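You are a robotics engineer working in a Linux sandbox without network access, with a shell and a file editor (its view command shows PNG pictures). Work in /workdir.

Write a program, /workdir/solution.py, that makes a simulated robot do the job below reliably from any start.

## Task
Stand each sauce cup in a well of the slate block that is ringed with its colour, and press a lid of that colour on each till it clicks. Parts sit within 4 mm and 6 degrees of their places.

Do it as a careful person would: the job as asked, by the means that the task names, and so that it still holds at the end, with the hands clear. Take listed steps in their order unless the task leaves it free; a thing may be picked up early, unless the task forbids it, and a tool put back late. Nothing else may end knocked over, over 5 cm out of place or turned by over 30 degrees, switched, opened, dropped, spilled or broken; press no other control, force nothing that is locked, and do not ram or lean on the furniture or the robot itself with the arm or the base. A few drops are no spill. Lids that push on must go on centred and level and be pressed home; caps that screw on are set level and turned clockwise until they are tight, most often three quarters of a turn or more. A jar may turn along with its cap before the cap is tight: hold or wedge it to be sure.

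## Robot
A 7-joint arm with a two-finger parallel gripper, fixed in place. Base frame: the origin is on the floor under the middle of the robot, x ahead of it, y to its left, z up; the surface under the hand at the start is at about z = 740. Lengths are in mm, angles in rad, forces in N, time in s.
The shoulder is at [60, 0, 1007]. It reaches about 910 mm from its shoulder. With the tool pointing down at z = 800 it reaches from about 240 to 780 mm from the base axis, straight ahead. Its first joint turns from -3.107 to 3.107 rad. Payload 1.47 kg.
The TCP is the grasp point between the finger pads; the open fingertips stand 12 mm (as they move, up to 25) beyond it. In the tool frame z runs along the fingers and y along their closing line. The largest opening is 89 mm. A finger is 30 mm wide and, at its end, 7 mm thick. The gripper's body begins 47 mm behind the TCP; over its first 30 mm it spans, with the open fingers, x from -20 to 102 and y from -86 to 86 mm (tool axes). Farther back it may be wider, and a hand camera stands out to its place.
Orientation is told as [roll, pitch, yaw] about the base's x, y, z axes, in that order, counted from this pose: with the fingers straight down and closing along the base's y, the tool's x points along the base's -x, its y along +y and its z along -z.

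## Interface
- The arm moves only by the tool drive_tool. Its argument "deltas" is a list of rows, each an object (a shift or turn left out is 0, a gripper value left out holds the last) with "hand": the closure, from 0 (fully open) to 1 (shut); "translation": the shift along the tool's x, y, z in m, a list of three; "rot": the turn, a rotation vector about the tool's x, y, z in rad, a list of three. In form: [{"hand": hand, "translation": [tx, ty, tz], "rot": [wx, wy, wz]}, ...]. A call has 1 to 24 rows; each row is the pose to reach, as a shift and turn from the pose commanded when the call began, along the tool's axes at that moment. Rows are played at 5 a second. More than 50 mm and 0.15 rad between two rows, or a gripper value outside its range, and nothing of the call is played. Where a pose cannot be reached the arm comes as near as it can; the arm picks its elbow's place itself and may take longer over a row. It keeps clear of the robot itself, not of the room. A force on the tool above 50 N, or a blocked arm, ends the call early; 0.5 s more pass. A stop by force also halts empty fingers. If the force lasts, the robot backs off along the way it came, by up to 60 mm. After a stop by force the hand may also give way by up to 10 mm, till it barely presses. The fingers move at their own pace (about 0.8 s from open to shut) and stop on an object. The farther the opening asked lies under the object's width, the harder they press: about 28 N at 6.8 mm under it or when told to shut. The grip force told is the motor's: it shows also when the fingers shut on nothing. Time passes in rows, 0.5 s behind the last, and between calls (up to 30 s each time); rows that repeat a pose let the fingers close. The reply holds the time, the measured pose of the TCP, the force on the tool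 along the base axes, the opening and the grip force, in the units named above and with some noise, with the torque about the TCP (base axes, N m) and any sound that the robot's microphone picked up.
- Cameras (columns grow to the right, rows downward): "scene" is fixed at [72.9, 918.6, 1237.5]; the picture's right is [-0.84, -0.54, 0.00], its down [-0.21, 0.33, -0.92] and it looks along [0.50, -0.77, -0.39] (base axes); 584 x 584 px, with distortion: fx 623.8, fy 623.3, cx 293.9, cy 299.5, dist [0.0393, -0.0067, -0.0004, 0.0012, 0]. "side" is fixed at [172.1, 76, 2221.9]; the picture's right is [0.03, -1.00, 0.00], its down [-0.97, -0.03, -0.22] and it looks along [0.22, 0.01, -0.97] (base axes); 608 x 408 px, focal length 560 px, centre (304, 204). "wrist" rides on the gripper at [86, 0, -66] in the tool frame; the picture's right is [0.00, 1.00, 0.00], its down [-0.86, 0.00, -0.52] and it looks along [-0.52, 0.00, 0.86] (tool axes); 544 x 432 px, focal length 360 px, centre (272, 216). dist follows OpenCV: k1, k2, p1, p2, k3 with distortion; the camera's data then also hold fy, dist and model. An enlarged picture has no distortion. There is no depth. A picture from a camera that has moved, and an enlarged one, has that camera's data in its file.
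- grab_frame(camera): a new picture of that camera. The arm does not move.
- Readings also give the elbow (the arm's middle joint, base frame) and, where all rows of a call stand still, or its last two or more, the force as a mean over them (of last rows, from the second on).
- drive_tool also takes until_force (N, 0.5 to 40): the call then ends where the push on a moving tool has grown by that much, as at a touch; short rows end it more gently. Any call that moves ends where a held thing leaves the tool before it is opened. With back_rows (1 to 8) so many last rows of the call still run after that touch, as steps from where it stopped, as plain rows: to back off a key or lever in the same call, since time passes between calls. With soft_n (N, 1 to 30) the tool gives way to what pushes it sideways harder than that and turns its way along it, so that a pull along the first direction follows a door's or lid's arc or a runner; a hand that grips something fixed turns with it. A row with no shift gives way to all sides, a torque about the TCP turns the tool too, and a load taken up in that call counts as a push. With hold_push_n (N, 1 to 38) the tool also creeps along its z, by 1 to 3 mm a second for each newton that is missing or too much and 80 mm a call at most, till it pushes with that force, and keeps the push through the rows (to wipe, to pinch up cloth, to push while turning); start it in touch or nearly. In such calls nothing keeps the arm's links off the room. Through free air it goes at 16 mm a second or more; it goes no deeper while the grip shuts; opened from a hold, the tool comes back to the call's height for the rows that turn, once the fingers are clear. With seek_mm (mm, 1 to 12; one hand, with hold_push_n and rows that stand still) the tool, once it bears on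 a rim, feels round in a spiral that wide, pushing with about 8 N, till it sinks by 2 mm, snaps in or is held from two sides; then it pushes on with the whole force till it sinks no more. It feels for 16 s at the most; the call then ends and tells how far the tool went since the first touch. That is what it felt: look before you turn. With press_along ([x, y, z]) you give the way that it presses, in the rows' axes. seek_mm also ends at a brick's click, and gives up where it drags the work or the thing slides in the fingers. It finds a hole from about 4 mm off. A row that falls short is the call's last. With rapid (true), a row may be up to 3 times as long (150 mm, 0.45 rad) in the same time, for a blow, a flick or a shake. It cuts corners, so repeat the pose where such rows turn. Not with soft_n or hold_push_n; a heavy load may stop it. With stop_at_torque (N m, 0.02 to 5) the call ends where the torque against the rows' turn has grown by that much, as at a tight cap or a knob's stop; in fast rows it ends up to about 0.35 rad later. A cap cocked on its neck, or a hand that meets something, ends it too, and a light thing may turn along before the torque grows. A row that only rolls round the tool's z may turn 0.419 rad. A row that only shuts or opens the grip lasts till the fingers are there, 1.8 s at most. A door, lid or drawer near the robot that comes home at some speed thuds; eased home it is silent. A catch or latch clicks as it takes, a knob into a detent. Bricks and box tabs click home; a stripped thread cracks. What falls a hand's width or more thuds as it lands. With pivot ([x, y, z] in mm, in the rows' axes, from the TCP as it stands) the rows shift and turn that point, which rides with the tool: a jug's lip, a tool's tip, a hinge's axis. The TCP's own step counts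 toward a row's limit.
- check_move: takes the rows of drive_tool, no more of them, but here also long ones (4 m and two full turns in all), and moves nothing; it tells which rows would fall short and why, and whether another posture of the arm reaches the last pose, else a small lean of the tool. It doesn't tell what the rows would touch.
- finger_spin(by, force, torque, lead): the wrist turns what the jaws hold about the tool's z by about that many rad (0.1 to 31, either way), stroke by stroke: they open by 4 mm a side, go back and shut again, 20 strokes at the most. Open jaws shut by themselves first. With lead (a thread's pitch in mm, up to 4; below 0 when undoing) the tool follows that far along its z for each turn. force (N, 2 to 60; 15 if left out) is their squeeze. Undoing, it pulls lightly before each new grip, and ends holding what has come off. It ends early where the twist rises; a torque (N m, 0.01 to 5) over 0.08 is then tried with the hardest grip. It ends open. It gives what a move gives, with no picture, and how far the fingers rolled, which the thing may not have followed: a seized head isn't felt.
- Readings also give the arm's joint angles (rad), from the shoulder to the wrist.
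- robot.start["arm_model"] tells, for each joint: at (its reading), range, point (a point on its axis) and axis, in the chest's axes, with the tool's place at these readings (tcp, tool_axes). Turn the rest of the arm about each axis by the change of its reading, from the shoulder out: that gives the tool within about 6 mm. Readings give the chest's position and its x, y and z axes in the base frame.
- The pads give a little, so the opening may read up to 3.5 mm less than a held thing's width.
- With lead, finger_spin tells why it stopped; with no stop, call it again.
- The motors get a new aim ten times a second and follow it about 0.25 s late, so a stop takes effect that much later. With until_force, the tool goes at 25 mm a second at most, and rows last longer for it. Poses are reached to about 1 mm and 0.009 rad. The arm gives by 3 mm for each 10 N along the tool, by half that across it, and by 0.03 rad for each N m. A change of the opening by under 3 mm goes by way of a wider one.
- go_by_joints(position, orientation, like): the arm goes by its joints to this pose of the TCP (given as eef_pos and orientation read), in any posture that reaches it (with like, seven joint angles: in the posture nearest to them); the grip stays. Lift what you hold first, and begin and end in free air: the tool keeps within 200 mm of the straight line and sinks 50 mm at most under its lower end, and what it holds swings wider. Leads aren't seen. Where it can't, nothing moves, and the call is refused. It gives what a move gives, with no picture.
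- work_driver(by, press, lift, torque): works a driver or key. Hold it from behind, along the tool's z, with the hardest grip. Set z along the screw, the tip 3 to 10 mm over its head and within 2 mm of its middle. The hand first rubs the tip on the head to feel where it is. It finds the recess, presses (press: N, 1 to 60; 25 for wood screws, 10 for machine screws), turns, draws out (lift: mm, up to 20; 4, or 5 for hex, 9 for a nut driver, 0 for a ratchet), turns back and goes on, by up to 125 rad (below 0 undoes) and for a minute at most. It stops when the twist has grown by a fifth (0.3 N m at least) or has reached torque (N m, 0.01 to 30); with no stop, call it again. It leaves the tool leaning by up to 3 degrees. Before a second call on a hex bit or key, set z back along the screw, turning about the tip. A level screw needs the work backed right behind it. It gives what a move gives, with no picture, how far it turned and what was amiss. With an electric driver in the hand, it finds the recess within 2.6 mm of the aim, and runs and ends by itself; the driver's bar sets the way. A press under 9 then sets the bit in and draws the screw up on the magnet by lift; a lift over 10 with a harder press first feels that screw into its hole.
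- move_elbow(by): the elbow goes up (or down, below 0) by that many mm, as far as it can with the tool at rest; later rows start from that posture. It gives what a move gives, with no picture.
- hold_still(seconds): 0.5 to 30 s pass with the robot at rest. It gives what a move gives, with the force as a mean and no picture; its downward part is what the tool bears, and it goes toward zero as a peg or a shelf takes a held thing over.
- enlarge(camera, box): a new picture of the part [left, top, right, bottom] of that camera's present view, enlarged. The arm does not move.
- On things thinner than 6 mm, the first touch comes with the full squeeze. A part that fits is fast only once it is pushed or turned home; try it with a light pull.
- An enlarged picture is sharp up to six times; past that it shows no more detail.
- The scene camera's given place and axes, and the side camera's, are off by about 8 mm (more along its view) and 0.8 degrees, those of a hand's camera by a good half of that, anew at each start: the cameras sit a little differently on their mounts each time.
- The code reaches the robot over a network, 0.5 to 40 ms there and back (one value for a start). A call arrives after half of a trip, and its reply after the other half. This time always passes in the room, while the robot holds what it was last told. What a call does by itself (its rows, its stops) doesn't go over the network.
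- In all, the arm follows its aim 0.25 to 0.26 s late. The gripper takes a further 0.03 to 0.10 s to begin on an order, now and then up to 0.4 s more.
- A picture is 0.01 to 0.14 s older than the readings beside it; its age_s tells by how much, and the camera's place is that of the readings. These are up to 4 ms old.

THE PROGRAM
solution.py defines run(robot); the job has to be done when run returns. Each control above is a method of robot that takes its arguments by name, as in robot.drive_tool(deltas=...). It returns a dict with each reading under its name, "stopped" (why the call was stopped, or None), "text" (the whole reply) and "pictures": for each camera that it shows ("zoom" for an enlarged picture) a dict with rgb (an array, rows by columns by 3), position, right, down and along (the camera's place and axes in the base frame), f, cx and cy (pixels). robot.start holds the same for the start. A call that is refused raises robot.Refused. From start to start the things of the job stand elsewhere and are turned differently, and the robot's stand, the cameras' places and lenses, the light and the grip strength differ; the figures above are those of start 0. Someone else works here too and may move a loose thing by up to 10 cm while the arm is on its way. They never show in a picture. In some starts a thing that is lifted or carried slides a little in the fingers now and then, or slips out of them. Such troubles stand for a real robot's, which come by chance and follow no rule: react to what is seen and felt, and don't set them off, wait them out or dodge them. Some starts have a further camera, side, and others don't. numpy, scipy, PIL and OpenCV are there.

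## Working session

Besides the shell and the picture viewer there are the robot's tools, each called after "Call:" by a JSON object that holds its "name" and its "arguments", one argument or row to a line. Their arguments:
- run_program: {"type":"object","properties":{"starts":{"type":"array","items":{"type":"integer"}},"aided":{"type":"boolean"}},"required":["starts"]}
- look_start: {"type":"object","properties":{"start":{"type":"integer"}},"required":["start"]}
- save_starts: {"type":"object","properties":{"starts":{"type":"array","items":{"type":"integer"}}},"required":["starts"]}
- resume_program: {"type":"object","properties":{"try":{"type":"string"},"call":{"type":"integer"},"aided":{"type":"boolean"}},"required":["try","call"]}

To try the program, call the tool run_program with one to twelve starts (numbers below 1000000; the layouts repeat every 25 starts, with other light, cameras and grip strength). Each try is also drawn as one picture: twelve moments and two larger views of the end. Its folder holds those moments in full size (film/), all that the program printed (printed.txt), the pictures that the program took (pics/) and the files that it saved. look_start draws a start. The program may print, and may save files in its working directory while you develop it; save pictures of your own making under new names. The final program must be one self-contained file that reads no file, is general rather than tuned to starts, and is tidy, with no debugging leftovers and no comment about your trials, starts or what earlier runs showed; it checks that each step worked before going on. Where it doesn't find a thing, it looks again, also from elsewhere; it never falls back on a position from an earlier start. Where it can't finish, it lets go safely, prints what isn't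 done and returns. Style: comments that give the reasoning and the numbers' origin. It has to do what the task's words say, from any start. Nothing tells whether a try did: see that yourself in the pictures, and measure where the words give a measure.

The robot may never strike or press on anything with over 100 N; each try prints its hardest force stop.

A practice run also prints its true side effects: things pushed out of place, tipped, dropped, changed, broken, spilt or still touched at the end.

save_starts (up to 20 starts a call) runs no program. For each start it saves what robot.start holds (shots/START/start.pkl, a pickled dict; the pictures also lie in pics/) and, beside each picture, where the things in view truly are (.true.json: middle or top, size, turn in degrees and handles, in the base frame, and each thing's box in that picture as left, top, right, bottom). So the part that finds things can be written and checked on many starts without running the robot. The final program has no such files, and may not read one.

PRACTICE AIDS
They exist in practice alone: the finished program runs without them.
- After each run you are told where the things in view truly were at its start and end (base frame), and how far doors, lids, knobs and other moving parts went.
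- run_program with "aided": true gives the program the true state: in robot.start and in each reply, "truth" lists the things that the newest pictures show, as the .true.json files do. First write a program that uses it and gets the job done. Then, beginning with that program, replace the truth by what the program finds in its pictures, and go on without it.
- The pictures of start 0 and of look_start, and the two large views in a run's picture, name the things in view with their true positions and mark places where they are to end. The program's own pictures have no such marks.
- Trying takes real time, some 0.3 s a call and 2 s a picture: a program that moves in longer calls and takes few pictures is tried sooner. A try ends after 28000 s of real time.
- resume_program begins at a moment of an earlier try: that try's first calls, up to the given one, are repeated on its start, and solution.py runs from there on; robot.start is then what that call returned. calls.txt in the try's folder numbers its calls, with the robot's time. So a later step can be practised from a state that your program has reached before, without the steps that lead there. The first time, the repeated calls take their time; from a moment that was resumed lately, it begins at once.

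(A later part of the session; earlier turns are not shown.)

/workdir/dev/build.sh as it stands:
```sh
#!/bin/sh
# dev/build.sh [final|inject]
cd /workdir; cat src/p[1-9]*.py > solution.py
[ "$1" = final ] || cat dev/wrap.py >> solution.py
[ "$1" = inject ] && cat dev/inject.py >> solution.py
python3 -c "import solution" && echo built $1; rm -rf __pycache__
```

```bash
cd /workdir; cat dev/inject_all.py; sed -n '/^\[753\]/,/^\[784\]/p' runs/036_start262/log.txt | grep -v truth | cut -c1-200; sed -n '/^\[254\]/,/^\[266\]/p' runs/036_start262/log.txt | cut -c1-200
```

```text
# ---- dev fault injection: drop a cup and a lid over the block
_rng=np.random.default_rng(); _cnt={'cup':0,'lid':0}; _when={'cup':_rng.integers(1,7),'lid':_rng.integers(1,7)}
_aim0=Job.aim
def _aim(self,well):
    k=self.held.kind; _cnt[k]+=1
    if _cnt[k]==_when[k]:
        hold=self.planner.to_put(self.held,self.scene.seat(k,well))
        if hold:
            back=unit((self.arm.pose.pos-hold.hover.pos)*[1,1,0])*_rng.uniform(8,90)
            self.go(*hold.way[:-1],hold.hover.shifted(back))
            _log('!! INJECT drop',self.held,back)
            self.arm.grip(72); self.arm.move(self.arm.pose.shifted(UP*20)); self.arm.grip(0); self.check_hold()
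    return _aim0(self,well)
Job.aim=_aim
# fake a moved block once; one lid with too weak a push
_pl=Job.press_lid; _n=[0]; _k=_rng.integers(1,5)
def _press(self,well):
    global SNAP_PUSH,SEEK_PUSH,TOUCH
    _n[0]+=1
    if _n[0]==_k+2:
        _log('!! INJECT block'); self.scene.block=self.scene.block.then(level_pose(*_rng.uniform(-50,50,2),0,_rng.uniform(-.3,.3)))
    if self.held.colour!='yellow': return _pl(self,well)
    _log('!! INJECT weak'); old=SNAP_PUSH,SEEK_PUSH,TOUCH; SNAP_PUSH,SEEK_PUSH,TOUCH=2,4,2
    try: return _pl(self,well)
    finally: SNAP_PUSH,SEEK_PUSH,TOUCH=old
Job.press_lid=_press
[753]    weak cream lid [653.  207.6 773.6] T0.3 True 0.50
[753] take_stock [[V126, V127]] -> None cream lid [653.  207.6 773.6] T0.3 4.1s
[753] inspect [cream lid [651.6 208.5 745.5] T0.0] -> cream lid [653.  207.6 773.6] T0.3  4.3s
[753] to_grip [cream lid [653.  207.6 773.6] T0.3] -> None  4.3s
[757] feel [[653.9 205.9 823.6] lean0 tw1.28 sl92, 4.00, 5] -> False at [653.1 205.4 823. ] ['snap'] op 0.2 F 0.1 0.0s
[758] feel [[653.9 205.9 811.6] lean0 tw1.28 sl94, 4.00, 4] -> False at [654.2 206.2 811.1] ['snap'] op 0.2 F 0.8 0.0s
[759] feel [[653.9 205.9 791.6] lean0 tw1.28 sl95, 4.00, 1] -> True at [655.4 205.9 801.8] ['snap'] op 0.2 F -0.2 0.0s
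[759] touch [[653.9 205.9 777.3] lean180 tw-0.62 sl-81, [0, 3.14]] -> None  0.0s
[762] feel [[654.8 204.2 792.5] lean0 tw1.28 sl94, 8.00, 2] -> True at [655.1 204.1 803.1] ['snap'] op 70.5 F 0.4 0.0s
[762] !! fish_for a lid does not come free from among the cups
[763] recover [] -> None  0.0s
[766] unwind [] -> None [0.323, -0.267, 0.01, 2.107, 0.002, 1.304, -0.002] [ 437.9  130.6 1040.8] 0.0s
[774] take_stock [[V128, V129]] -> None cream lid [653.  207.1 773.1] T1.2 4.6s
[774] inspect [cream lid [653.  207.6 773.6] T0.3] -> cream lid [653.  207.1 773.1] T1.2  4.8s
[774] to_grip [cream lid [653.  207.1 773.1] T1.2] -> None  5.0s
[778] feel [[653.8 205.7 823.1] lean0 tw1.28 sl93, 4.00, 5] -> False at [653.7 206.  823.8] ['snap'] op 0.0 F 0.4 0.0s
[779] feel [[653.8 205.7 811.1] lean0 tw1.28 sl94, 4.00, 4] -> False at [653.1 205.3 810. ] ['snap'] op 0.0 F -0.7 0.0s
[780] feel [[653.8 205.7 791.1] lean0 tw1.28 sl95, 4.00, 1] -> True at [654.1 206.6 801.8] ['snap'] op 0.0 F 0.7 0.0s
[780] touch [[653.8 205.7 776.8] lean180 tw-0.62 sl-81, [0, 3.14]] -> None  0.0s
[783] feel [[654.8 204.2 792.5] lean0 tw1.28 sl94, 8.00, 2] -> False at [656.  204.1 793.9] ['snap'] op 70.2 F 0.6 0.0s
[783] fish_for [cream lid [653.  207.1 773.1] T1.2] -> cream lid [653.  207.1 773.1] T1.2  0.0s
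[785]    fit [V130] 1 cream lid [654.2 206.6 772.9] T0.6 d [ 1.3 -0.5 -0.3] 0.56
[787] pick [cream lid [653.  207.1 773.1] T1.2] -> None held [ 3.5 -0.  17.8] ax [  0.5  -0.3 -57.3] op 55.9 J [ 0.1  0.7  0.3  1.5 -0.2  1.  -1.2] 5.0s
[791]    fit [V131] 1 cream lid [618.6  80.7 814.1] T0.7 d [0.3 0.4 0.6] 0.73
[791] measure_held [V131] -> None held [ 4.   0.2 17.2] ax [ -0.1  -0.2 -57.3] op 55.9 J [-0.   0.5  0.2  1.8 -0.1  0.9 -1.1] 0.0s
[791]    block 0.84 0.97 [657.3 162.7 740.7]
[791] aim [1] -> Hold([619.2  76.4 808.3] lean0 tw1.22 sl157 op66.0 way1)  0.1s
[792] feel [[619.2  76.4 826.3] lean0 tw1.22 sl155, 4.00, 5] -> False at [621.   76.9 825.3] [] op 55.9 F 0.0 0.0s
[793] feel [[619.2  76.4 817.3] lean0 tw1.22 sl156, 4.00, 3] -> False at [619.   76.6 818.7] [] op 55.9 F 0.3 0.0s
[794]    heard snap
[794] feel [[619.2  76.4 803.3] lean0 tw1.22 sl157, 4.00, 1.20] -> True at [619.5  75.8 808.7] ['snap'] op 55.9 F 0.1 0.0s
[795] let_go [66.00] -> cream lid [620.4  79.5 787.8] T0.4 at [618.5  75.1 808.7] F -0.6 0.0s
[796] press_lid [1] -> None  0.1s
[804]    block 0.73 0.98 [656.6 163.4 740.7]
[804]    fit [V132, V133] 1 cream lid [698.7 163.9 787.9] T0.3 d [ 1.2 -1.3  0.4] 0.57
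[804] measure_seated [[V132, V133], lid, 2] -> True  0.0s
[804]    fit [V132, V133] 1 cream lid [611.2 245.2 787.9] T0.8 d [-2.7  1.5  0.4] 0.58
[804] measure_seated [[V132, V133], lid, 5] -> True  0.0s
[804]    fit [V132, V133] 1 red lid [696.5 248.7 787.7] T0.8 d [0.6 1.6 0.2] 0.67
[804] measure_seated [[V132, V133], lid, 4] -> True  0.0s
[804]    fit [V132, V133] 1 red lid [614.2 159.7 787.8] T0.8 d [-2.9 -2.6  0.3] 0.62
[804] measure_seated [[V132, V133], lid, 3] -> True  0.0s
[804]    fit [V132, V133] 1 yellow lid [702.3  83.6 787.6] T0.7 d [ 0.  -0.6  0.1] 0.56
[804] measure_seated [[V132, V133], lid, 0] -> True  0.0s
[804]    fit [V132, V133] 1 cream lid [620.2  80.2 787.9] T0.4 d [ 0.3 -0.6  0.4] 0.56
[804] measure_seated [[V132, V133], lid, 1] -> True  0.0s
[804] review_block [] -> None  0.3s
[254] take_stock [[V52, V53]] -> None cream lid [703.1 -25.7 753.4] T0.2; red lid [ 890.4 -105.6  748.5] T6.2; red lid [ 553.8 -100.1  750.9] T0.9; yellow lid [ 648.7 -261.1  748.3] T5.9; cream lid [ 
[254] inspect [cream lid [703.  -25.3 753.5] T1.8] -> cream lid [703.1 -25.7 753.4] T0.2  0.8s
[254] !! INJECT upturn cream lid
[255] to_grip [cream lid [703.1 -25.7 753.4] T179.8] -> Hold([696.5 -25.7 775.1] lean54 tw0.04 sl229 op72.0 way1)  0.3s
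[258] feel [[696.5 -25.7 787.1] lean54 tw0.04 sl233, 4.00, 5] -> False at [697.1 -25.6 787.2] [] op 71.8 F 0.5 0.0s
[259] feel [[696.5 -25.7 775.1] lean54 tw0.04 sl229, 4.00, 3] -> False at [696.2 -25.3 775.4] [] op 71.8 F -0.1 0.0s
[260]       truth cream cup lid (703.0, -25.0, 753.0) 0
[261]       truth cream cup lid (703.0, -25.0, 812.0) 0
[261] pick [cream lid [703.1 -25.7 753.4] T179.8] -> None held [-16.4   0.   20.6] ax [-46.2   0.1  33.8] op 55.2 J [-0.7  0.9  0.9  2.1  0.6 -0.7 -1. ] 0.4s
[263]       truth cream cup lid (467.0, 124.0, 835.0) 90
[264]       truth cream cup lid (450.0, 160.0, 745.0) 180
[264] !! feel the cream lid is not in the fingers
[265] recover [] -> None  0.0s
[268] unwind [] -> None [0.386, -0.272, -0.024, 2.11, -0.005, 1.3, 0.005] [ 434.3  140.4 1041.2] 0.0s
[276] take_stock [[V54, V55]] -> None cream lid [449.8 159.9 745.8] T179.3; red lid [ 890.4 -105.6  748.5] T6.2; red lid [ 553.8 -100.1  750.9] T0.9; yellow lid [ 648.7 -261.1  748.3] T5.9; cream lid 
[276] inspect [cream lid [465.5 129.6 745.5] T0.0] -> cream lid [449.8 159.9 745.8] T179.3  4.4s
[277] to_grip [cream lid [449.8 159.9 745.8] T179.3] -> Hold([443.6 157.2 767.4] lean55 tw0.03 sl417 op72.0 way1)  0.3s
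[281]    fit [V56] 1 cream lid [449.9 160.1 745.4] T179.4 d [ 0.1  0.3 -0.5] 0.90
[282] feel [[443.6 157.2 779.4] lean55 tw0.03 sl425, 4.00, 5] -> False at [442.6 157.6 779.7] [] op 71.9 F 0.9 0.0s
[283] feel [[443.6 157.2 767.4] lean55 tw0.03 sl417, 4.00, 3] -> False at [444.3 157.8 767. ] [] op 71.9 F -0.2 0.0s
[285]    fit [V57] 1 cream lid [449.8 159.9 744.9] T179.3 d [-0.   0.  -0.9] 0.89
[287]       truth cream cup lid (451.0, 159.0, 815.0) 180
[287] pick [cream lid [449.8 159.9 745.8] T179.3] -> None held [-17.9  -0.   19.8] ax [-46.5   0.3  33.5] op 56.1 J [ 0.8  0.4 -0.5  3.  -0.2 -1.1  0.2] 0.4s
[289]       truth cream cup lid (460.0, 162.0, 835.0) 89
[290]       truth cream cup lid (460.0, 164.0, 779.0) 89
[290] feel [[451.8 183.2 784.2] lean36 tw1.52 sl253, 4.00, 4] -> False at [451.7 184.9 785.4] [] op 56.1 F 0.0 0.0s
[291]       truth cream cup lid (461.0, 162.0, 768.0) 90
[291] feel [[451.8 183.2 764.2] lean36 tw1.52 sl252, 4.00, 1.20] -> True at [452.3 183.  774.3] [] op 56.1 F 0.5 0.0s
[293]       truth cream cup lid (452.0, 182.0, 764.0) 51
[293] feel [[444.5 203.3 770.1] lean36 tw1.47 sl244, 8.00, 2] -> False at [444.  203.6 768.2] [] op 55.3 F 1.4 0.0s
[294]       truth cream cup lid (447.0, 190.0, 745.0) 0
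[294] let_go [66.00] -> cream lid [452.2 182.7 762.7] T89.8 at [443.5 204.  767.8] F -0.9 0.0s
[295] set_down [] -> None  0.1s
[298] unwind [] -> None [0.513, -0.269, -0.026, 2.108, -0.003, 1.3, 0.005] [ 413.9  186.6 1040.9] 0.0s
[306] take_stock [[V58, V59]] -> None cream lid [446.9 189.6 745.6] T0.3; red lid [ 890.4 -105.6  748.5] T6.2; red lid [ 553.8 -100.1  750.9] T0.9; yellow lid [ 648.7 -261.1  748.3] T5.9; cream lid [ 
[306] inspect [cream lid [452.2 182.7 762.7] T89.8] -> cream lid [446.9 189.6 745.6] T0.3  2.6s
[307] to_grip [cream lid [446.9 189.6 745.6] T0.3] -> Hold([446.8 189.6 764.1] lean0 tw-0.03 sl295 op72.0 way1)  0.3s
[311]    fit [V60] 1 cream lid [446.8 189.7 745.2] T0.2 d [-0.1  0.2 -0.4] 0.73
[312] feel [[446.8 189.6 776.1] lean0 tw-0.03 sl295, 4.00, 5] -> False at [446.9 190.1 775.3] [] op 72.2 F 0.5 0.0s
[313] feel [[446.8 189.6 764.1] lean0 tw-0.03 sl295, 4.00, 3] -> False at [446.1 190.4 764.7] [] op 72.2 F -0.4 0.0s
[315]    fit [V61] 1 cream lid [446.6 189.6 745.1] T0.1 d [-0.2  0.  -0.5] 0.68
[316]       truth cream cup lid (447.0, 191.0, 745.0) 0
[317]       truth cream cup lid (447.0, 191.0, 813.0) 1
[317] pick [cream lid [446.9 189.6 745.6] T0.3] -> None held [-0.3 -0.  16.2] ax [  0.1  -0.  -57.3] op 55.8 J [0.5 0.1 0.  2.4 0.  0.7 0. ] 0.4s
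[319]       truth cream cup lid (699.0, 165.0, 816.0) 1
[320]       truth cream cup lid (699.0, 165.0, 817.0) 1
[321]    fit [V62] 1 cream lid [698.5 164.8 817.1] T0.4 d [0.3 0.1 0.2] 0.61
[321]    fit [V62] 28 cream lid [698.3 164.8 816.9] T0.3 d [ 0.1  0.  -0. ] 0.61
[321] measure_held [V62] -> None held [-0.   0.1 16.1] ax [  0.3   0.2 -57.3] op 55.8 J [ 0.3  0.8 -0.1  1.3  0.1  1.1 -0.2] 0.5s
[321]    block 0.75 0.99 [656.9 163.1 740.7]
[321] aim [2] -> Hold([697.7 165.  807.2] lean0 tw0.17 sl66 op66.0 way1)  0.6s
[322]       truth cream cup lid (698.0, 164.0, 804.0) 0
[322] feel [[697.7 165.  825.2] lean0 tw0.17 sl64, 4.00, 5] -> False at [697.5 164.4 824.1] [] op 55.8 F 0.6 0.0s
[323]       truth cream cup lid (697.0, 164.0, 796.0) 0
[323] feel [[697.7 165.  816.2] lean0 tw0.17 sl65, 4.00, 3] -> False at [696.7 163.5 816.2] [] op 55.8 F -0.4 0.0s
[324]    heard snap
[324]       truth tartar sauce cup (699.0, 165.0, 770.0) 0
[324]       truth cream cup lid (699.0, 165.0, 787.0) 0
[324] feel [[697.7 165.  802.2] lean0 tw0.17 sl66, 4.00, 1.20] -> True at [698.8 164.4 807.1] ['snap'] op 55.8 F -0.2 0.0s
[325]       truth tartar sauce cup (699.0, 164.0, 770.0) 0
[325]       truth cream cup lid (699.0, 164.0, 787.0) 0
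[325] let_go [66.00] -> cream lid [698.8 164.3 787.4] T0.2 at [698.8 164.4 807.1] F 0.0 0.0s
[326] press_lid [2] -> None  0.6s
[334] take_stock [[V63, V64]] -> None cream lid [462.9 -17.  749.9] T9.1; red lid [ 890.4 -105.6  748.5] T6.2; red lid [556.2 -98.9 752.3] T0.1; yellow lid [ 648.7 -261.1  748.3] T5.9; cream lid [ 490
[334] inspect [cream lid [462.8 -17.6 749.9] T9.2] -> cream lid [462.9 -17.  749.9] T9.1  0.9s
[334] !! INJECT upturn cream lid
[335] to_grip [cream lid [462.9 -17.  749.9] T170.9] -> Hold([462.3 -21.8 771.9] lean48 tw2.10 sl212 op72.0 way1)  0.3s
[338] feel [[461.  -22.4 783.8] lean48 tw2.10 sl214, 4.00, 5] -> False at [462.5 -22.5 783.6] ['snap'] op 72.1 F 0.7 0.0s
[339] feel [[462.3 -21.8 771.9] lean48 tw2.10 sl212, 4.00, 3] -> False at [461.5 -23.2 772.6] ['snap'] op 72.1 F -1.0 0.0s
[340]       truth cream cup lid (462.0, -18.0, 750.0) 10
[341]       truth cream cup lid (454.0, -20.0, 817.0) 10
[341] pick [cream lid [462.9 -17.  749.9] T170.9] -> None held [-16.6   0.   21.5] ax [-46.4  -0.   33.7] op 56.1 J [-0.3  0.4 -0.1  2.1  0.6  1.4 -2.8] 0.4s
[343]       truth cream cup lid (393.0, 35.0, 839.0) 93
[344]       truth cream cup lid (392.0, 33.0, 780.0) 93
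[344] feel [[390.3  56.8 786.4] lean36 tw1.47 sl364, 4.00, 4] -> False at [389.1  55.4 787.2] ['snap'] op 56.1 F -0.7 0.0s
[345]       truth cream cup lid (393.0, 36.0, 768.0) 93
[345] feel [[390.3  56.8 766.4] lean36 tw1.47 sl363, 4.00, 1.20] -> True at [390.7  58.2 775.3] ['snap'] op 56.1 F 0.4 0.0s
[346]       truth cream cup lid (394.0, 36.0, 768.0) 93
[347]       truth cream cup lid (390.0, 56.0, 764.0) 131
[347] feel [[388.6  80.  771.1] lean36 tw1.40 sl351, 8.00, 2] -> False at [387.6  78.3 770.2] ['snap'] op 56.1 F 1.8 0.0s
[348]       truth cream cup lid (390.0, 68.0, 745.0) 180
[348] let_go [66.00] -> cream lid [390.6  56.1 762.7] T89.8 at [387.1  78.8 769. ] F -0.3 0.0s
[349] set_down [] -> None  0.1s
[352] unwind [] -> None [0.23, -0.269, 0.01, 2.108, 0.0, 1.299, 0.002] [ 448.6   95.2 1040.6] 0.0s
[360] take_stock [[V65, V66]] -> None cream lid [390.   68.  745.7] T179.6; red lid [ 890.4 -105.6  748.5] T6.2; red lid [556.2 -98.9 752.3] T0.1; yellow lid [ 648.7 -261.1  748.3] T5.9; cream lid [ 4
[360] inspect [cream lid [390.6  56.1 762.7] T89.8] -> cream lid [390.   68.  745.7] T179.6  4.4s
[361] to_grip [cream lid [390.   68.  745.7] T179.6] -> Hold([383.7  66.2 767.3] lean54 tw0.10 sl483 op72.0 way1)  0.3s
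[365]    fit [V67] 1 cream lid [390.2  68.  745.3] T179.6 d [ 0.2  0.  -0.4] 0.91
[366] feel [[383.7  66.2 779.3] lean54 tw0.10 sl490, 4.00, 5] -> False at [384.7  66.5 778.5] ['snap'] op 72.1 F 0.3 0.0s
[367]    STOP t: 443.4 eef_pos: [382.9, 66.5, 772.0] orientation: [0.002, 0.946, -2.84] contact_force: [-0.1, -0.6, 0.2] ft_torque: [-0.02, -0.01, 0.03] opening: 72.1 finger_force: 0.1 joint angles: [
[367] feel [[383.7  66.2 767.3] lean54 tw0.10 sl483, 4.00, 3] -> False at [382.9  66.5 772. ] ['snap'] op 72.1 F 0.2 0.0s
[369]    fit [V68] 1 cream lid [390.3  67.8 744.9] T179.4 d [ 0.3 -0.2 -0.8] 0.91
[370]       truth cream cup lid (390.0, 69.0, 745.0) 180
[371]       truth cream cup lid (391.0, 67.0, 816.0) 180
[371] pick [cream lid [390.   68.  745.7] T179.6] -> None held [-20.9  -0.   24. ] ax [-46.6   0.5  33.4] op 54.6 J [-0.2 -0.5  0.6  3.   2.8  0.5 -2.6] 0.4s
[373]       truth cream cup lid (384.0, 58.0, 836.0) 90
[374]       truth cream cup lid (384.0, 59.0, 779.0) 90
[374] feel [[377.8  85.5 786.1] lean36 tw1.43 sl376, 4.00, 4] -> False at [379.1  86.  786.6] ['snap'] op 54.6 F -0.6 0.0s
[375]       truth cream cup lid (383.0, 59.0, 768.0) 90
[375] feel [[377.8  85.5 766.1] lean36 tw1.43 sl375, 4.00, 1.20] -> True at [377.5  86.5 775.3] ['snap'] op 54.6 F 1.0 0.0s
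[376]       truth cream cup lid (384.0, 59.0, 768.0) 90
[377]       truth cream cup lid (379.0, 78.0, 766.0) 59
[377] feel [[374.2 107.5 771.2] lean37 tw1.37 sl362, 8.00, 2] -> True at [374.1 103.7 770.9] ['snap'] op 54.6 F 2.7 0.0s
[378]       truth cream cup lid (381.0, 92.0, 745.0) 0
[378] let_go [66.00] -> cream lid [379.6  76.9 763.6] T89.9 at [374.2 104.  769.4] F 1.5 0.0s
[379] set_down [] -> None  0.1s
[382] unwind [] -> None [0.328, -0.269, -0.005, 2.107, 0.002, 1.302, -0.002] [ 439.   126.9 1040.9] 0.0s
[390] take_stock [[V69, V70]] -> None cream lid [380.5  91.6 745.7] T0.5; red lid [ 890.4 -105.6  748.5] T6.2; red lid [556.2 -98.9 752.3] T0.1; yellow lid [ 648.7 -261.1  748.3] T5.9; cream lid [ 490
< truncated lines 183-322 >
...lid [ 647.9 -258.9  745.8] T0.6 3.0s
[568] inspect [red lid [ 473.9 -347.2  765. ] T89.7] -> red lid [ 484.3 -333.7  746.3] T1.6  3.1s
[569] to_grip [red lid [ 484.3 -333.7  746.3] T1.6] -> Hold([ 484.  -333.3  764.7] lean2 tw0.04 sl192 op72.0 way1)  0.3s
[573]    fit [V96] 1 red lid [ 484.6 -334.4  745.5] T1.6 d [ 0.3 -0.7 -0.7] 0.76
[574] feel [[ 484.  -333.3  776.7] lean2 tw0.04 sl192, 4.00, 5] -> False at [ 484.5 -332.9  776.7] ['snap'] op 72.0 F -0.2 0.0s
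[575] feel [[ 484.  -333.3  764.7] lean2 tw0.04 sl192, 4.00, 3] -> False at [ 483.6 -332.8  764.9] ['snap'] op 72.0 F -0.1 0.0s
[577]    fit [V97] 1 red lid [ 484.5 -334.   745.2] T0.4 d [ 0.3 -0.3 -1.1] 0.79
[578]       truth red cup lid (484.0, -335.0, 745.0) 0
[579]       truth red cup lid (483.0, -334.0, 814.0) 1
[579] pick [red lid [ 484.3 -333.7  746.3] T1.6] -> None held [ 0.6 -0.  16.9] ax [  1.3   0.7 -57.3] op 56.2 J [-0.6  0.4 -0.   2.   0.   0.8 -0. ] 0.4s
[581]       truth red cup lid (617.0, 163.0, 813.0) 0
[582]       truth red cup lid (616.0, 163.0, 813.0) 0
[583]    fit [V98] 1 red lid [615.9 163.4 813. ] T0.7 d [-0.3  0.1 -0.2] 0.75
[583] measure_held [V98] -> None held [ 0.3  0.1 17.1] ax [  1.6   1.4 -57.3] op 56.2 J [ 0.1  0.5  0.2  1.7 -0.2  0.9  1. ] 0.0s
[583]    block 0.80 0.90 [656.5 163.2 740.7]
[583] aim [3] -> Hold([616.6 162.9 808.2] lean2 tw-0.91 sl142 op66.0 way1)  0.1s
[584]       truth red cup lid (618.0, 161.0, 806.0) 0
[584] feel [[616.6 162.9 826.2] lean2 tw-0.91 sl140, 4.00, 5] -> False at [617.  162.5 826.9] [] op 56.2 F -0.4 0.0s
[585]       truth red cup lid (618.0, 161.0, 796.0) 0
[585] feel [[616.6 162.9 817.2] lean2 tw-0.91 sl141, 4.00, 3] -> False at [617.  162.5 816.9] [] op 56.2 F -0.3 0.0s
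[586]    heard snap
[586]       truth red cup lid (618.0, 162.0, 787.0) 0
[586] feel [[616.6 162.9 803.2] lean2 tw-0.91 sl142, 4.00, 1.20] -> True at [616.8 163.2 807.8] ['snap'] op 55.7 F -0.4 0.0s
[587]       truth red cup lid (617.0, 162.0, 787.0) 0
[587] let_go [66.00] -> red lid [617.  162.3 787.1] T0.3 at [617.1 163.1 808. ] F 0.3 0.0s
[588] press_lid [3] -> None  0.1s
[596] take_stock [[V99, V100]] -> None yellow lid [ 647.7 -261.2  745.8] T0.6 0.5s
[596] inspect [yellow lid [ 647.9 -258.9  745.8] T0.6] -> yellow lid [ 647.7 -261.2  745.8] T0.6  0.6s
[597] to_grip [yellow lid [ 647.7 -261.2  745.8] T0.6] -> Hold([ 647.5 -261.2  764.3] lean1 tw-0.42 sl84 op72.0 way1)  0.3s
[601]    fit [V101] 1 yellow lid [ 647.7 -261.   745.3] T0.6 d [-0.   0.2 -0.5] 0.79
[602] feel [[ 647.5 -261.3  776.3] lean1 tw-0.42 sl84, 4.00, 5] -> False at [ 647.3 -261.8  776.3] ['snap'] op 71.5 F -0.5 0.0s
[603] feel [[ 647.5 -261.2  764.3] lean1 tw-0.42 sl84, 4.00, 3] -> False at [ 647.9 -261.1  764.1] ['snap'] op 71.5 F -0.5 0.0s
[605]    fit [V102] 1 yellow lid [ 647.4 -260.8  745. ] T0.4 d [-0.3  0.3 -0.8] 0.79
[607]       truth yellow cup lid (647.0, -263.0, 815.0) 0
[607] pick [yellow lid [ 647.7 -261.2  745.8] T0.6] -> None held [-0.5  0.  14.6] ax [  0.5  -0.5 -57.3] op 55.6 J [-0.5  0.7  0.   1.4 -0.   1.   0.4] 0.4s
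[610]       truth yellow cup lid (651.0, 204.0, 814.0) 0
[610] !! INJECT drop yellow lid [40.9  5.6]
[611]       truth yellow cup lid (651.0, 204.0, 784.0) 26
[613] !! press_lid the yellow lid is not in the fingers
[613] recover [] -> None  0.0s
[616] unwind [] -> None [0.318, -0.269, 0.016, 2.108, 0.002, 1.302, 0.003] [ 437.4  131.  1040.6] 0.0s
[624] take_stock [[V103, V104]] -> None yellow lid [650.7 203.6 785.1] T25.0 3.7s
[624] inspect [yellow lid [649.9 204.9 745.5] T0.0] -> yellow lid [650.7 203.6 785.1] T25.0  3.8s
[625] to_grip [yellow lid [650.7 203.6 785.1] T25.0] -> Hold([655.4 205.5 810.6] lean34 tw1.12 sl90 op61.0 way1)  3.1s
[629]    fit [V105] 1 yellow lid [651.  203.5 784.5] T25.3 d [ 0.3 -0.  -0.6] 0.86
[630] feel [[657.9 205.3 822.3] lean34 tw1.12 sl87, 4.00, 5] -> False at [657.  205.  821.9] ['snap'] op 60.7 F -1.4 0.0s
[631]       truth hot sauce cup (696.0, 248.0, 770.0) 0
[631]       truth red cup lid (696.0, 248.0, 787.0) 0
[631] feel [[655.4 205.5 810.6] lean34 tw1.12 sl90, 4.00, 3] -> False at [656.5 204.7 811.6] ['snap'] op 60.7 F 1.8 0.0s
[633]    fit [V106] 1 yellow lid [651.2 203.6 784.4] T25.1 d [ 0.4  0.  -0.7] 0.86
[634]       truth hot sauce cup (694.0, 248.0, 771.0) 3
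[634]       truth red cup lid (694.0, 248.0, 788.0) 3
[635]       truth hot sauce cup (695.0, 248.0, 770.0) 0
[635]       truth red cup lid (695.0, 248.0, 787.0) 0
[635]       truth yellow cup lid (658.0, 205.0, 825.0) 26
[635] pick [yellow lid [650.7 203.6 785.1] T25.0] -> None held [-12.8  -0.   20.7] ax [ 46.6  -0.1 -33.4] op 55.8 J [-0.2  0.8  0.5  1.4  0.3  1.1 -1.4] 3.2s
[637]       truth yellow cup lid (469.0, 129.0, 814.0) 2
[638]       truth yellow cup lid (470.0, 134.0, 755.0) 3
[638] feel [[468.3 119.  781.7] lean54 tw1.26 sl305, 4.00, 4] -> False at [469.7 122.8 782.1] ['snap'] op 55.3 F 0.1 0.0s
[639]       truth yellow cup lid (468.0, 131.0, 746.0) 3
[639] feel [[468.3 119.  761.7] lean54 tw1.26 sl301, 4.00, 1.20] -> True at [468.1 120.3 773.2] ['snap'] op 55.3 F 0.4 0.0s
[640]       truth yellow cup lid (470.0, 131.0, 745.0) 0
[640] let_go [66.00] -> yellow lid [468.3 129.6 747. ] T0.2 at [468.1 120.3 773.2] F 0.4 0.0s
[641] set_down [] -> None  0.0s
[644] unwind [] -> None [0.274, -0.269, 0.014, 2.107, 0.002, 1.304, 0.0] [ 442.8  113.6 1040.4] 0.0s
[652] take_stock [[V107, V108]] -> None yellow lid [469.5 130.8 745.8] T0.6 0.5s
[652] inspect [yellow lid [468.3 129.6 747. ] T0.2] -> yellow lid [469.5 130.8 745.8] T0.6  0.6s
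[653] to_grip [yellow lid [469.5 130.8 745.8] T0.6] -> Hold([469.3 130.7 764.3] lean1 tw0.01 sl298 op72.0 way1)  0.3s
[657]    fit [V109] 1 yellow lid [469.5 130.4 745. ] T1.1 d [-0.  -0.4 -0.8] 0.71
[658] feel [[469.3 130.7 776.3] lean1 tw0.01 sl297, 4.00, 5] -> False at [469.5 131.5 775.6] ['snap'] op 71.3 F -0.5 0.0s
[659] feel [[469.3 130.7 764.3] lean1 tw0.01 sl298, 4.00, 3] -> False at [468.1 130.1 763.8] ['snap'] op 71.3 F 0.7 0.0s
[661]    fit [V110] 1 yellow lid [469.1 130.4 745.1] T0.3 d [-0.4 -0.4 -0.7] 0.75
[662]       truth yellow cup lid (469.0, 131.0, 745.0) 0
[663]       truth yellow cup lid (470.0, 130.0, 815.0) 0
[663] pick [yellow lid [469.5 130.8 745.8] T0.6] -> None held [ 0.6 -0.  15.7] ax [  0.7   0.6 -57.3] op 55.9 J [ 0.3  0.1  0.   2.4 -0.   0.7  0. ] 0.4s
[665]       truth yellow cup lid (703.0, 84.0, 816.0) 0
[666]       truth yellow cup lid (702.0, 85.0, 816.0) 0
[667]    fit [V111] 1 yellow lid [701.2  84.7 816.7] T0.4 d [-0.3  0.   0.3] 0.77
[667] measure_held [V111] -> None held [ 0.4 -0.1 15.4] ax [  0.6   0.2 -57.3] op 55.9 J [ 0.1  0.7 -0.   1.4  0.   1.  -0.2] 0.0s
[667]    block 0.80 0.87 [656.8 163.3 740.7]
[667] aim [0] -> Hold([701.9  83.8 806.6] lean1 tw0.18 sl78 op66.0 way1)  0.1s
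[668]       truth yellow cup lid (703.0, 84.0, 803.0) 0
[668] feel [[701.9  83.8 824.6] lean1 tw0.18 sl76, 4.00, 5] -> False at [702.   83.9 822.8] [] op 55.9 F 0.2 0.0s
[669]       truth yellow cup lid (704.0, 84.0, 795.0) 0
[669] feel [[701.9  83.8 815.6] lean1 tw0.18 sl77, 4.00, 3] -> False at [702.8  84.  814.3] [] op 55.9 F -0.3 0.0s
[670]       truth yellow cup lid (703.0, 84.0, 789.0) 2
[670] feel [[701.9  83.8 801.6] lean1 tw0.18 sl78, 4.00, 1.20] -> True at [701.9  83.2 808.3] [] op 55.9 F 1.0 0.0s
[671]    heard snap
[671]       truth mustard sauce cup (703.0, 83.0, 770.0) 1
[671]       truth yellow cup lid (703.0, 83.0, 787.0) 1
[671] feel [[701.9  83.2 798.7] lean1 tw0.18 sl80, 16.00, 1] -> False at [702.   83.1 806.2] ['snap'] op 55.9 F 13.3 0.0s
[672]       truth mustard sauce cup (703.0, 83.0, 770.0) 0
[672]       truth yellow cup lid (703.0, 83.0, 787.0) 0
[673]       truth mustard sauce cup (702.0, 83.0, 770.0) 0
[673]       truth yellow cup lid (702.0, 83.0, 787.0) 0
[673] let_go [66.00] -> yellow lid [702.4  83.3 787. ] T0.3 at [701.6  83.  806.2] F -0.2 0.0s
[674] press_lid [0] -> None  0.1s
[677] unwind [] -> None [0.145, -0.267, -0.014, 2.108, 0.002, 1.299, 0.002] [ 456.6   53.1 1040. ] 0.0s
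[717] survey [] -> [V112, V113, V114, V115, V116, V117, V118, V119, V120, V121]  0.3s
[717]    block 0.68 0.99 [656.4 163.2 740.7]
[717] look_round [] -> [V112, V113, V114, V115, V116, V117, V118, V119, V120, V121]  2.5s
[717] take_stock [[V112, V113, V114, V115, V116, V117, V118, V119, V120, V121], 0.42] -> None cream lid [ 491.1 -185.1  753.2] T0.4 0.6s
[725] take_stock [[V122, V123]] -> None cream lid [ 490.8 -185.6  753.7] T0.6 0.5s
[725] inspect [cream lid [ 491.1 -185.1  753.2] T0.4] -> cream lid [ 490.8 -185.6  753.7] T0.6  0.7s
[726] to_grip [cream lid [ 490.8 -185.6  753.7] T0.6] -> Hold([ 490.6 -185.6  772.2] lean1 tw-0.01 sl258 op72.0 way1)  0.3s
[730]    fit [V124] 1 cream lid [ 490.6 -185.6  753.4] T0.2 d [-0.2 -0.  -0.3] 0.75
[731] feel [[ 490.6 -185.7  784.2] lean1 tw-0.01 sl257, 4.00, 5] -> False at [ 490.  -184.9  784.1] ['snap'] op 71.9 F -1.0 0.0s
[732] feel [[ 490.6 -185.6  772.2] lean1 tw-0.01 sl258, 4.00, 3] -> False at [ 490.5 -186.2  770.8] ['snap'] op 71.9 F 0.5 0.0s
[734]    fit [V125] 1 cream lid [ 490.3 -185.5  753.4] T0.2 d [-0.5  0.1 -0.3] 0.68
[736]       truth cream cup lid (490.0, -187.0, 814.0) 0
[736] pick [cream lid [ 490.8 -185.6  753.7] T0.6] -> None held [-0.7 -0.  14.2] ax [  0.8  -0.3 -57.3] op 56.2 J [-0.1  0.2 -0.3  2.2  0.1  0.7 -0.1] 0.4s
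[739]       truth cream cup lid (652.0, 208.0, 813.0) 0
[739] !! INJECT drop cream lid [44.1  3.7]
[740]       truth cream cup lid (653.0, 208.0, 773.0) 0
[742] !! press_lid the cream lid is not in the fingers
[742] recover [] -> None  0.0s
[745] unwind [] -> None [0.36, -0.269, -0.017, 2.11, -0.007, 1.297, 0.003] [ 437.8  132.9 1039.9] 0.0s
[753]    weak cream lid [653.  207.6 773.6] T0.3 True 0.50
[753] take_stock [[V126, V127]] -> None cream lid [653.  207.6 773.6] T0.3 4.1s
[753] inspect [cream lid [651.6 208.5 745.5] T0.0] -> cream lid [653.  207.6 773.6] T0.3  4.3s
[753] to_grip [cream lid [653.  207.6 773.6] T0.3] -> None  4.3s
[757] feel [[653.9 205.9 823.6] lean0 tw1.28 sl92, 4.00, 5] -> False at [653.1 205.4 823. ] ['snap'] op 0.2 F 0.1 0.0s
[758] feel [[653.9 205.9 811.6] lean0 tw1.28 sl94, 4.00, 4] -> False at [654.2 206.2 811.1] ['snap'] op 0.2 F 0.8 0.0s
[759]       truth cream cup lid (653.0, 207.0, 773.0) 0
[759] feel [[653.9 205.9 791.6] lean0 tw1.28 sl95, 4.00, 1] -> True at [655.4 205.9 801.8] ['snap'] op 0.2 F -0.2 0.0s
[759] touch [[653.9 205.9 777.3] lean180 tw-0.62 sl-81, [0, 3.14]] -> None  0.0s
[761]       truth tartar sauce cup (611.0, 245.0, 771.0) 2
[761]       truth hot sauce cup (614.0, 160.0, 770.0) 0
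[761]       truth cream cup lid (611.0, 246.0, 788.0) 2
[761]       truth red cup lid (696.0, 249.0, 787.0) 0
[761]       truth red cup lid (614.0, 160.0, 787.0) 0
[762]       truth hot sauce cup (614.0, 159.0, 770.0) 0
[762]       truth red cup lid (614.0, 159.0, 787.0) 0
[762] feel [[654.8 204.2 792.5] lean0 tw1.28 sl94, 8.00, 2] -> True at [655.1 204.1 803.1] ['snap'] op 70.5 F 0.4 0.0s
[762] !! fish_for a lid does not come free from among the cups
[763]       truth tartar sauce cup (611.0, 244.0, 770.0) 0
[763]       truth cream cup lid (611.0, 244.0, 787.0) 0
[763] recover [] -> None  0.0s
[766] unwind [] -> None [0.323, -0.267, 0.01, 2.107, 0.002, 1.304, -0.002] [ 437.9  130.6 1040.8] 0.0s
[774] take_stock [[V128, V129]] -> None cream lid [653.  207.1 773.1] T1.2 4.6s
[774] inspect [cream lid [653.  207.6 773.6] T0.3] -> cream lid [653.  207.1 773.1] T1.2  4.8s
[774] to_grip [cream lid [653.  207.1 773.1] T1.2] -> None  5.0s
[778] feel [[653.8 205.7 823.1] lean0 tw1.28 sl93, 4.00, 5] -> False at [653.7 206.  823.8] ['snap'] op 0.0 F 0.4 0.0s
[779] feel [[653.8 205.7 811.1] lean0 tw1.28 sl94, 4.00, 4] -> False at [653.1 205.3 810. ] ['snap'] op 0.0 F -0.7 0.0s
[780]       truth cream cup lid (654.0, 208.0, 773.0) 0
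[780] feel [[653.8 205.7 791.1] lean0 tw1.28 sl95, 4.00, 1] -> True at [654.1 206.6 801.8] ['snap'] op 0.0 F 0.7 0.0s
[780] touch [[653.8 205.7 776.8] lean180 tw-0.62 sl-81, [0, 3.14]] -> None  0.0s
[782]       truth tartar sauce cup (610.0, 245.0, 770.0) 1
[782]       truth hot sauce cup (696.0, 249.0, 770.0) 0
[782]       truth cream cup lid (610.0, 246.0, 787.0) 1
[783] feel [[654.8 204.2 792.5] lean0 tw1.28 sl94, 8.00, 2] -> False at [656.  204.1 793.9] ['snap'] op 70.2 F 0.6 0.0s
[783] fish_for [cream lid [653.  207.1 773.1] T1.2] -> cream lid [653.  207.1 773.1] T1.2  0.0s
[785]    fit [V130] 1 cream lid [654.2 206.6 772.9] T0.6 d [ 1.3 -0.5 -0.3] 0.56
[786]       truth tartar sauce cup (698.0, 163.0, 770.0) 0
[786]       truth cream cup lid (656.0, 208.0, 773.0) 0
[786]       truth cream cup lid (698.0, 163.0, 787.0) 0
[787]       truth cream cup lid (656.0, 208.0, 814.0) 0
[787] pick [cream lid [653.  207.1 773.1] T1.2] -> None held [ 3.5 -0.  17.8] ax [  0.5  -0.3 -57.3] op 55.9 J [ 0.1  0.7  0.3  1.5 -0.2  1.  -1.2] 5.0s
[789]       truth cream cup lid (618.0, 82.0, 814.0) 1
[791]    fit [V131] 1 cream lid [618.6  80.7 814.1] T0.7 d [0.3 0.4 0.6] 0.73
[791] measure_held [V131] -> None held [ 4.   0.2 17.2] ax [ -0.1  -0.2 -57.3] op 55.9 J [-0.   0.5  0.2  1.8 -0.1  0.9 -1.1] 0.0s
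[791]    block 0.84 0.97 [657.3 162.7 740.7]
[791] aim [1] -> Hold([619.2  76.4 808.3] lean0 tw1.22 sl157 op66.0 way1)  0.1s
[792]       truth cream cup lid (622.0, 81.0, 804.0) 0
[792] feel [[619.2  76.4 826.3] lean0 tw1.22 sl155, 4.00, 5] -> False at [621.   76.9 825.3] [] op 55.9 F 0.0 0.0s
[793]       truth cream cup lid (620.0, 81.0, 797.0) 0
[793] feel [[619.2  76.4 817.3] lean0 tw1.22 sl156, 4.00, 3] -> False at [619.   76.6 818.7] [] op 55.9 F 0.3 0.0s
[794]    heard snap
[794]       truth cream cup lid (620.0, 80.0, 787.0) 0
[794] feel [[619.2  76.4 803.3] lean0 tw1.22 sl157, 4.00, 1.20] -> True at [619.5  75.8 808.7] ['snap'] op 55.9 F 0.1 0.0s
[795] let_go [66.00] -> cream lid [620.4  79.5 787.8] T0.4 at [618.5  75.1 808.7] F -0.6 0.0s
[796] press_lid [1] -> None  0.1s
[804]    block 0.73 0.98 [656.6 163.4 740.7]
[804]    fit [V132, V133] 1 cream lid [698.7 163.9 787.9] T0.3 d [ 1.2 -1.3  0.4] 0.57
[804] measure_seated [[V132, V133], lid, 2] -> True  0.0s
[804]    fit [V132, V133] 1 cream lid [611.2 245.2 787.9] T0.8 d [-2.7  1.5  0.4] 0.58
[804] measure_seated [[V132, V133], lid, 5] -> True  0.0s
[804]    fit [V132, V133] 1 red lid [696.5 248.7 787.7] T0.8 d [0.6 1.6 0.2] 0.67
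[804] measure_seated [[V132, V133], lid, 4] -> True  0.0s
[804]    fit [V132, V133] 1 red lid [614.2 159.7 787.8] T0.8 d [-2.9 -2.6  0.3] 0.62
[804] measure_seated [[V132, V133], lid, 3] -> True  0.0s
[804]    fit [V132, V133] 1 yellow lid [702.3  83.6 787.6] T0.7 d [ 0.  -0.6  0.1] 0.56
[804] measure_seated [[V132, V133], lid, 0] -> True  0.0s
[804]    fit [V132, V133] 1 cream lid [620.2  80.2 787.9] T0.4 d [ 0.3 -0.6  0.4] 0.56
[804] measure_seated [[V132, V133], lid, 1] -> True  0.0s
[804] review_block [] -> None  0.3s
```

View /workdir/runs/036_start262/film.png

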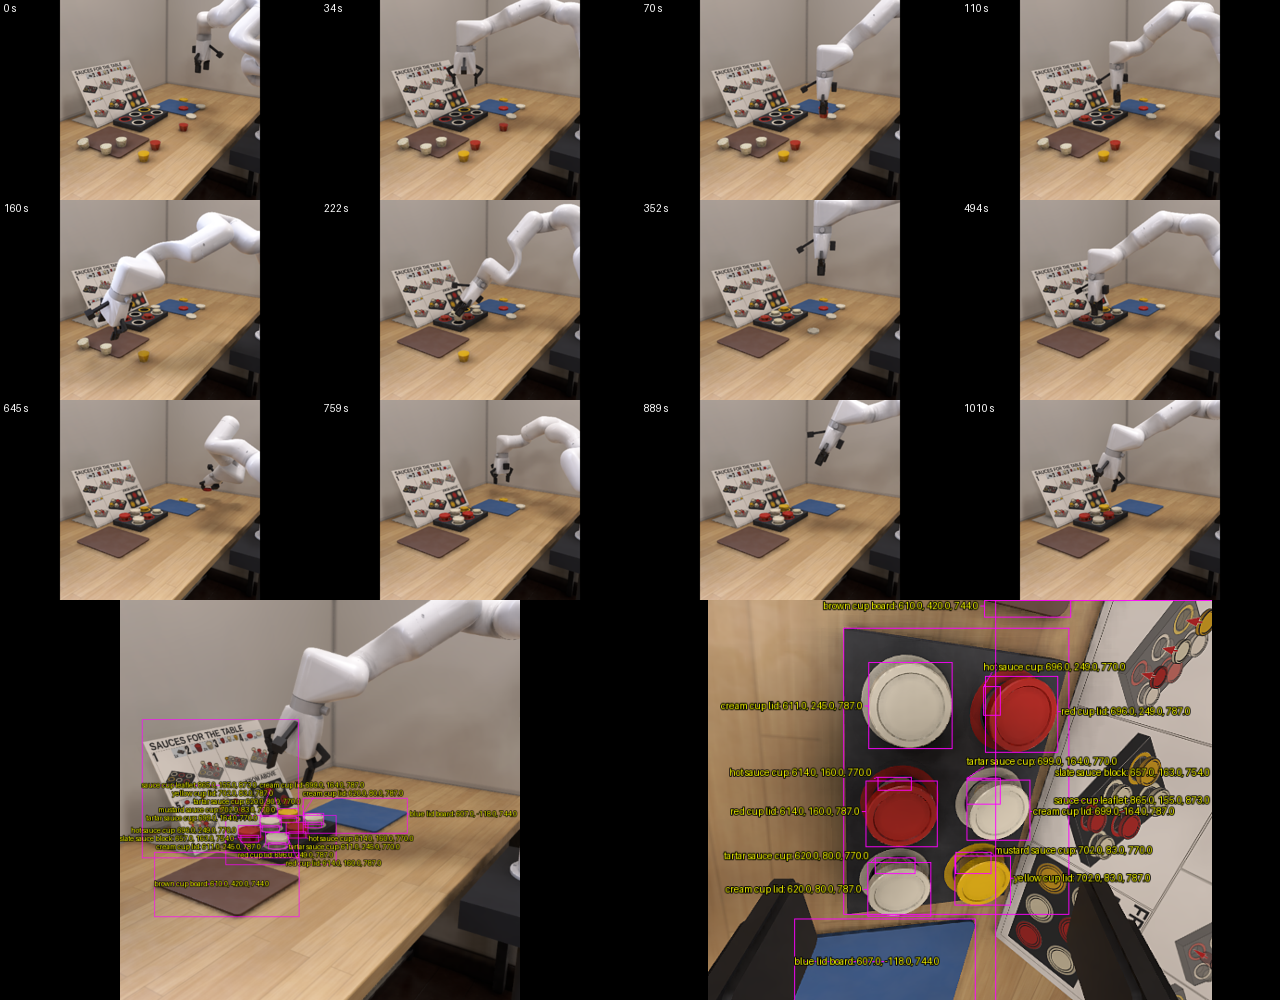

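```bash
cd /workdir; cp dev/inject.py dev/inject_flip.py; python3 - <<'E'
s=open('dev/inject_all.py').read()
s=s.replace("if _n[0]==_k+2:","if False:")
open('dev/inject.py','w').write(s)
E
cat dev/t_replay.py; dev/build.sh inject
```

```text
"""replays take_stock on the logged view sets; compares with the truth of the moment"""
from lib import *
import re
COL={'tartar':'cream','hot':'red','mustard':'yellow'}
for name in sys.argv[1:]:
  for d in sorted(glob.glob('/workdir/runs/'+name)):
    r=Run(d.split('/')[-1]); L=open(r.dir+'/log.txt').read().splitlines(); sc=r.scene; sc.table=r.block.pos[2]
    sc.rings=eval(re.search(r"\['.*'\]",[l for l in L if 'get_to_know' in l][0]).group(0))
    sc.tabletop=find_tabletop([r[i] for i in range(8)],sc.table,sc.tabletop)
    T=[]; t0=time.time(); E=[]; cnt=0; said=set()
    for l in L:
        m=re.match(r'\[(\d+)\]\s+truth (\w+) .*(cup|lid) \((.*)\) (\d+)',l)
        if m: T.append((int(m[1]),COL.get(m[2],m[2]),m[3],np.array(eval(m[4])),int(m[5])))
    def err(part,n):
        t=min((t for t in T if t[0]<=n and t[1]==part.colour and t[2]==part.kind),key=lambda t:length(t[3]-part.middle))
        return length(t[3]-part.middle),abs(t[4]-np.degrees(part.tilt)),t
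    for l in L:
        m=re.match(r'\[\d+\] (stand_cup|press_lid) \[(\d)\]',l)
        if m: k=m[1][-3:]; w=int(m[2]); sc.placed[k,w]=level_pose(*WELLS[w][:2],SEAT_HEIGHT[k])
        m=re.match(r'\[(\d+)\] (pick|inspect) \[(\w+ \w+) \[(.*?)\]',l)
        if m:
            c=np.array(m[4].split(),float); near=[q for q in sc.loose if length(q.middle-c)<45 and str(q)==m[3]]
            if m[2]=='pick': sc.loose=[q for q in sc.loose if length(q.middle-c)>=25]
            elif near:
                e=err(near[0],int(m[1])); E.append(e[:2])
                if e[1]>4: print('   off',m[1],near[0],near[0].middle,np.degrees(near[0].tilt),e)
            elif '-> None' not in l: print('   lost',m[1],m[3],c,[(str(q),q.middle.round(),round(np.degrees(q.tilt))) for q in sc.loose if length(q.middle-c)<90])
        m=re.match(r'\[(\d+)\] take_stock \[\[(.*?)\](, [\d.]+)?',l)
        if m:
            n=int(m[1]); ids=[int(x) for x in re.findall(r'\d+',m[2])]
            cnt+=len(ids)>4
            if len(ids)>4 and cnt>3: continue
            sc.take_stock([r[i] for i in ids],float(m[3][2:]) if m[3] else CLEAR_SPOT)
            if n<70 and len(ids)>4: first=len(sc.loose)
            for q in sc.loose:
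                e,a,t=err(q,n)
                if (e>9 or a>14) and id(q) not in said: said.add(id(q)); print('  ',n,len(ids),q,q.middle.round(),f'T{np.degrees(q.tilt):.0f} | T{t[4]} e{e:.0f}')
    E=np.array(E); print(d[-12:],'first',first,'max err',E.max(0).round(1),f'{time.time()-t0:.0f}s',flush=True)
built inject
```

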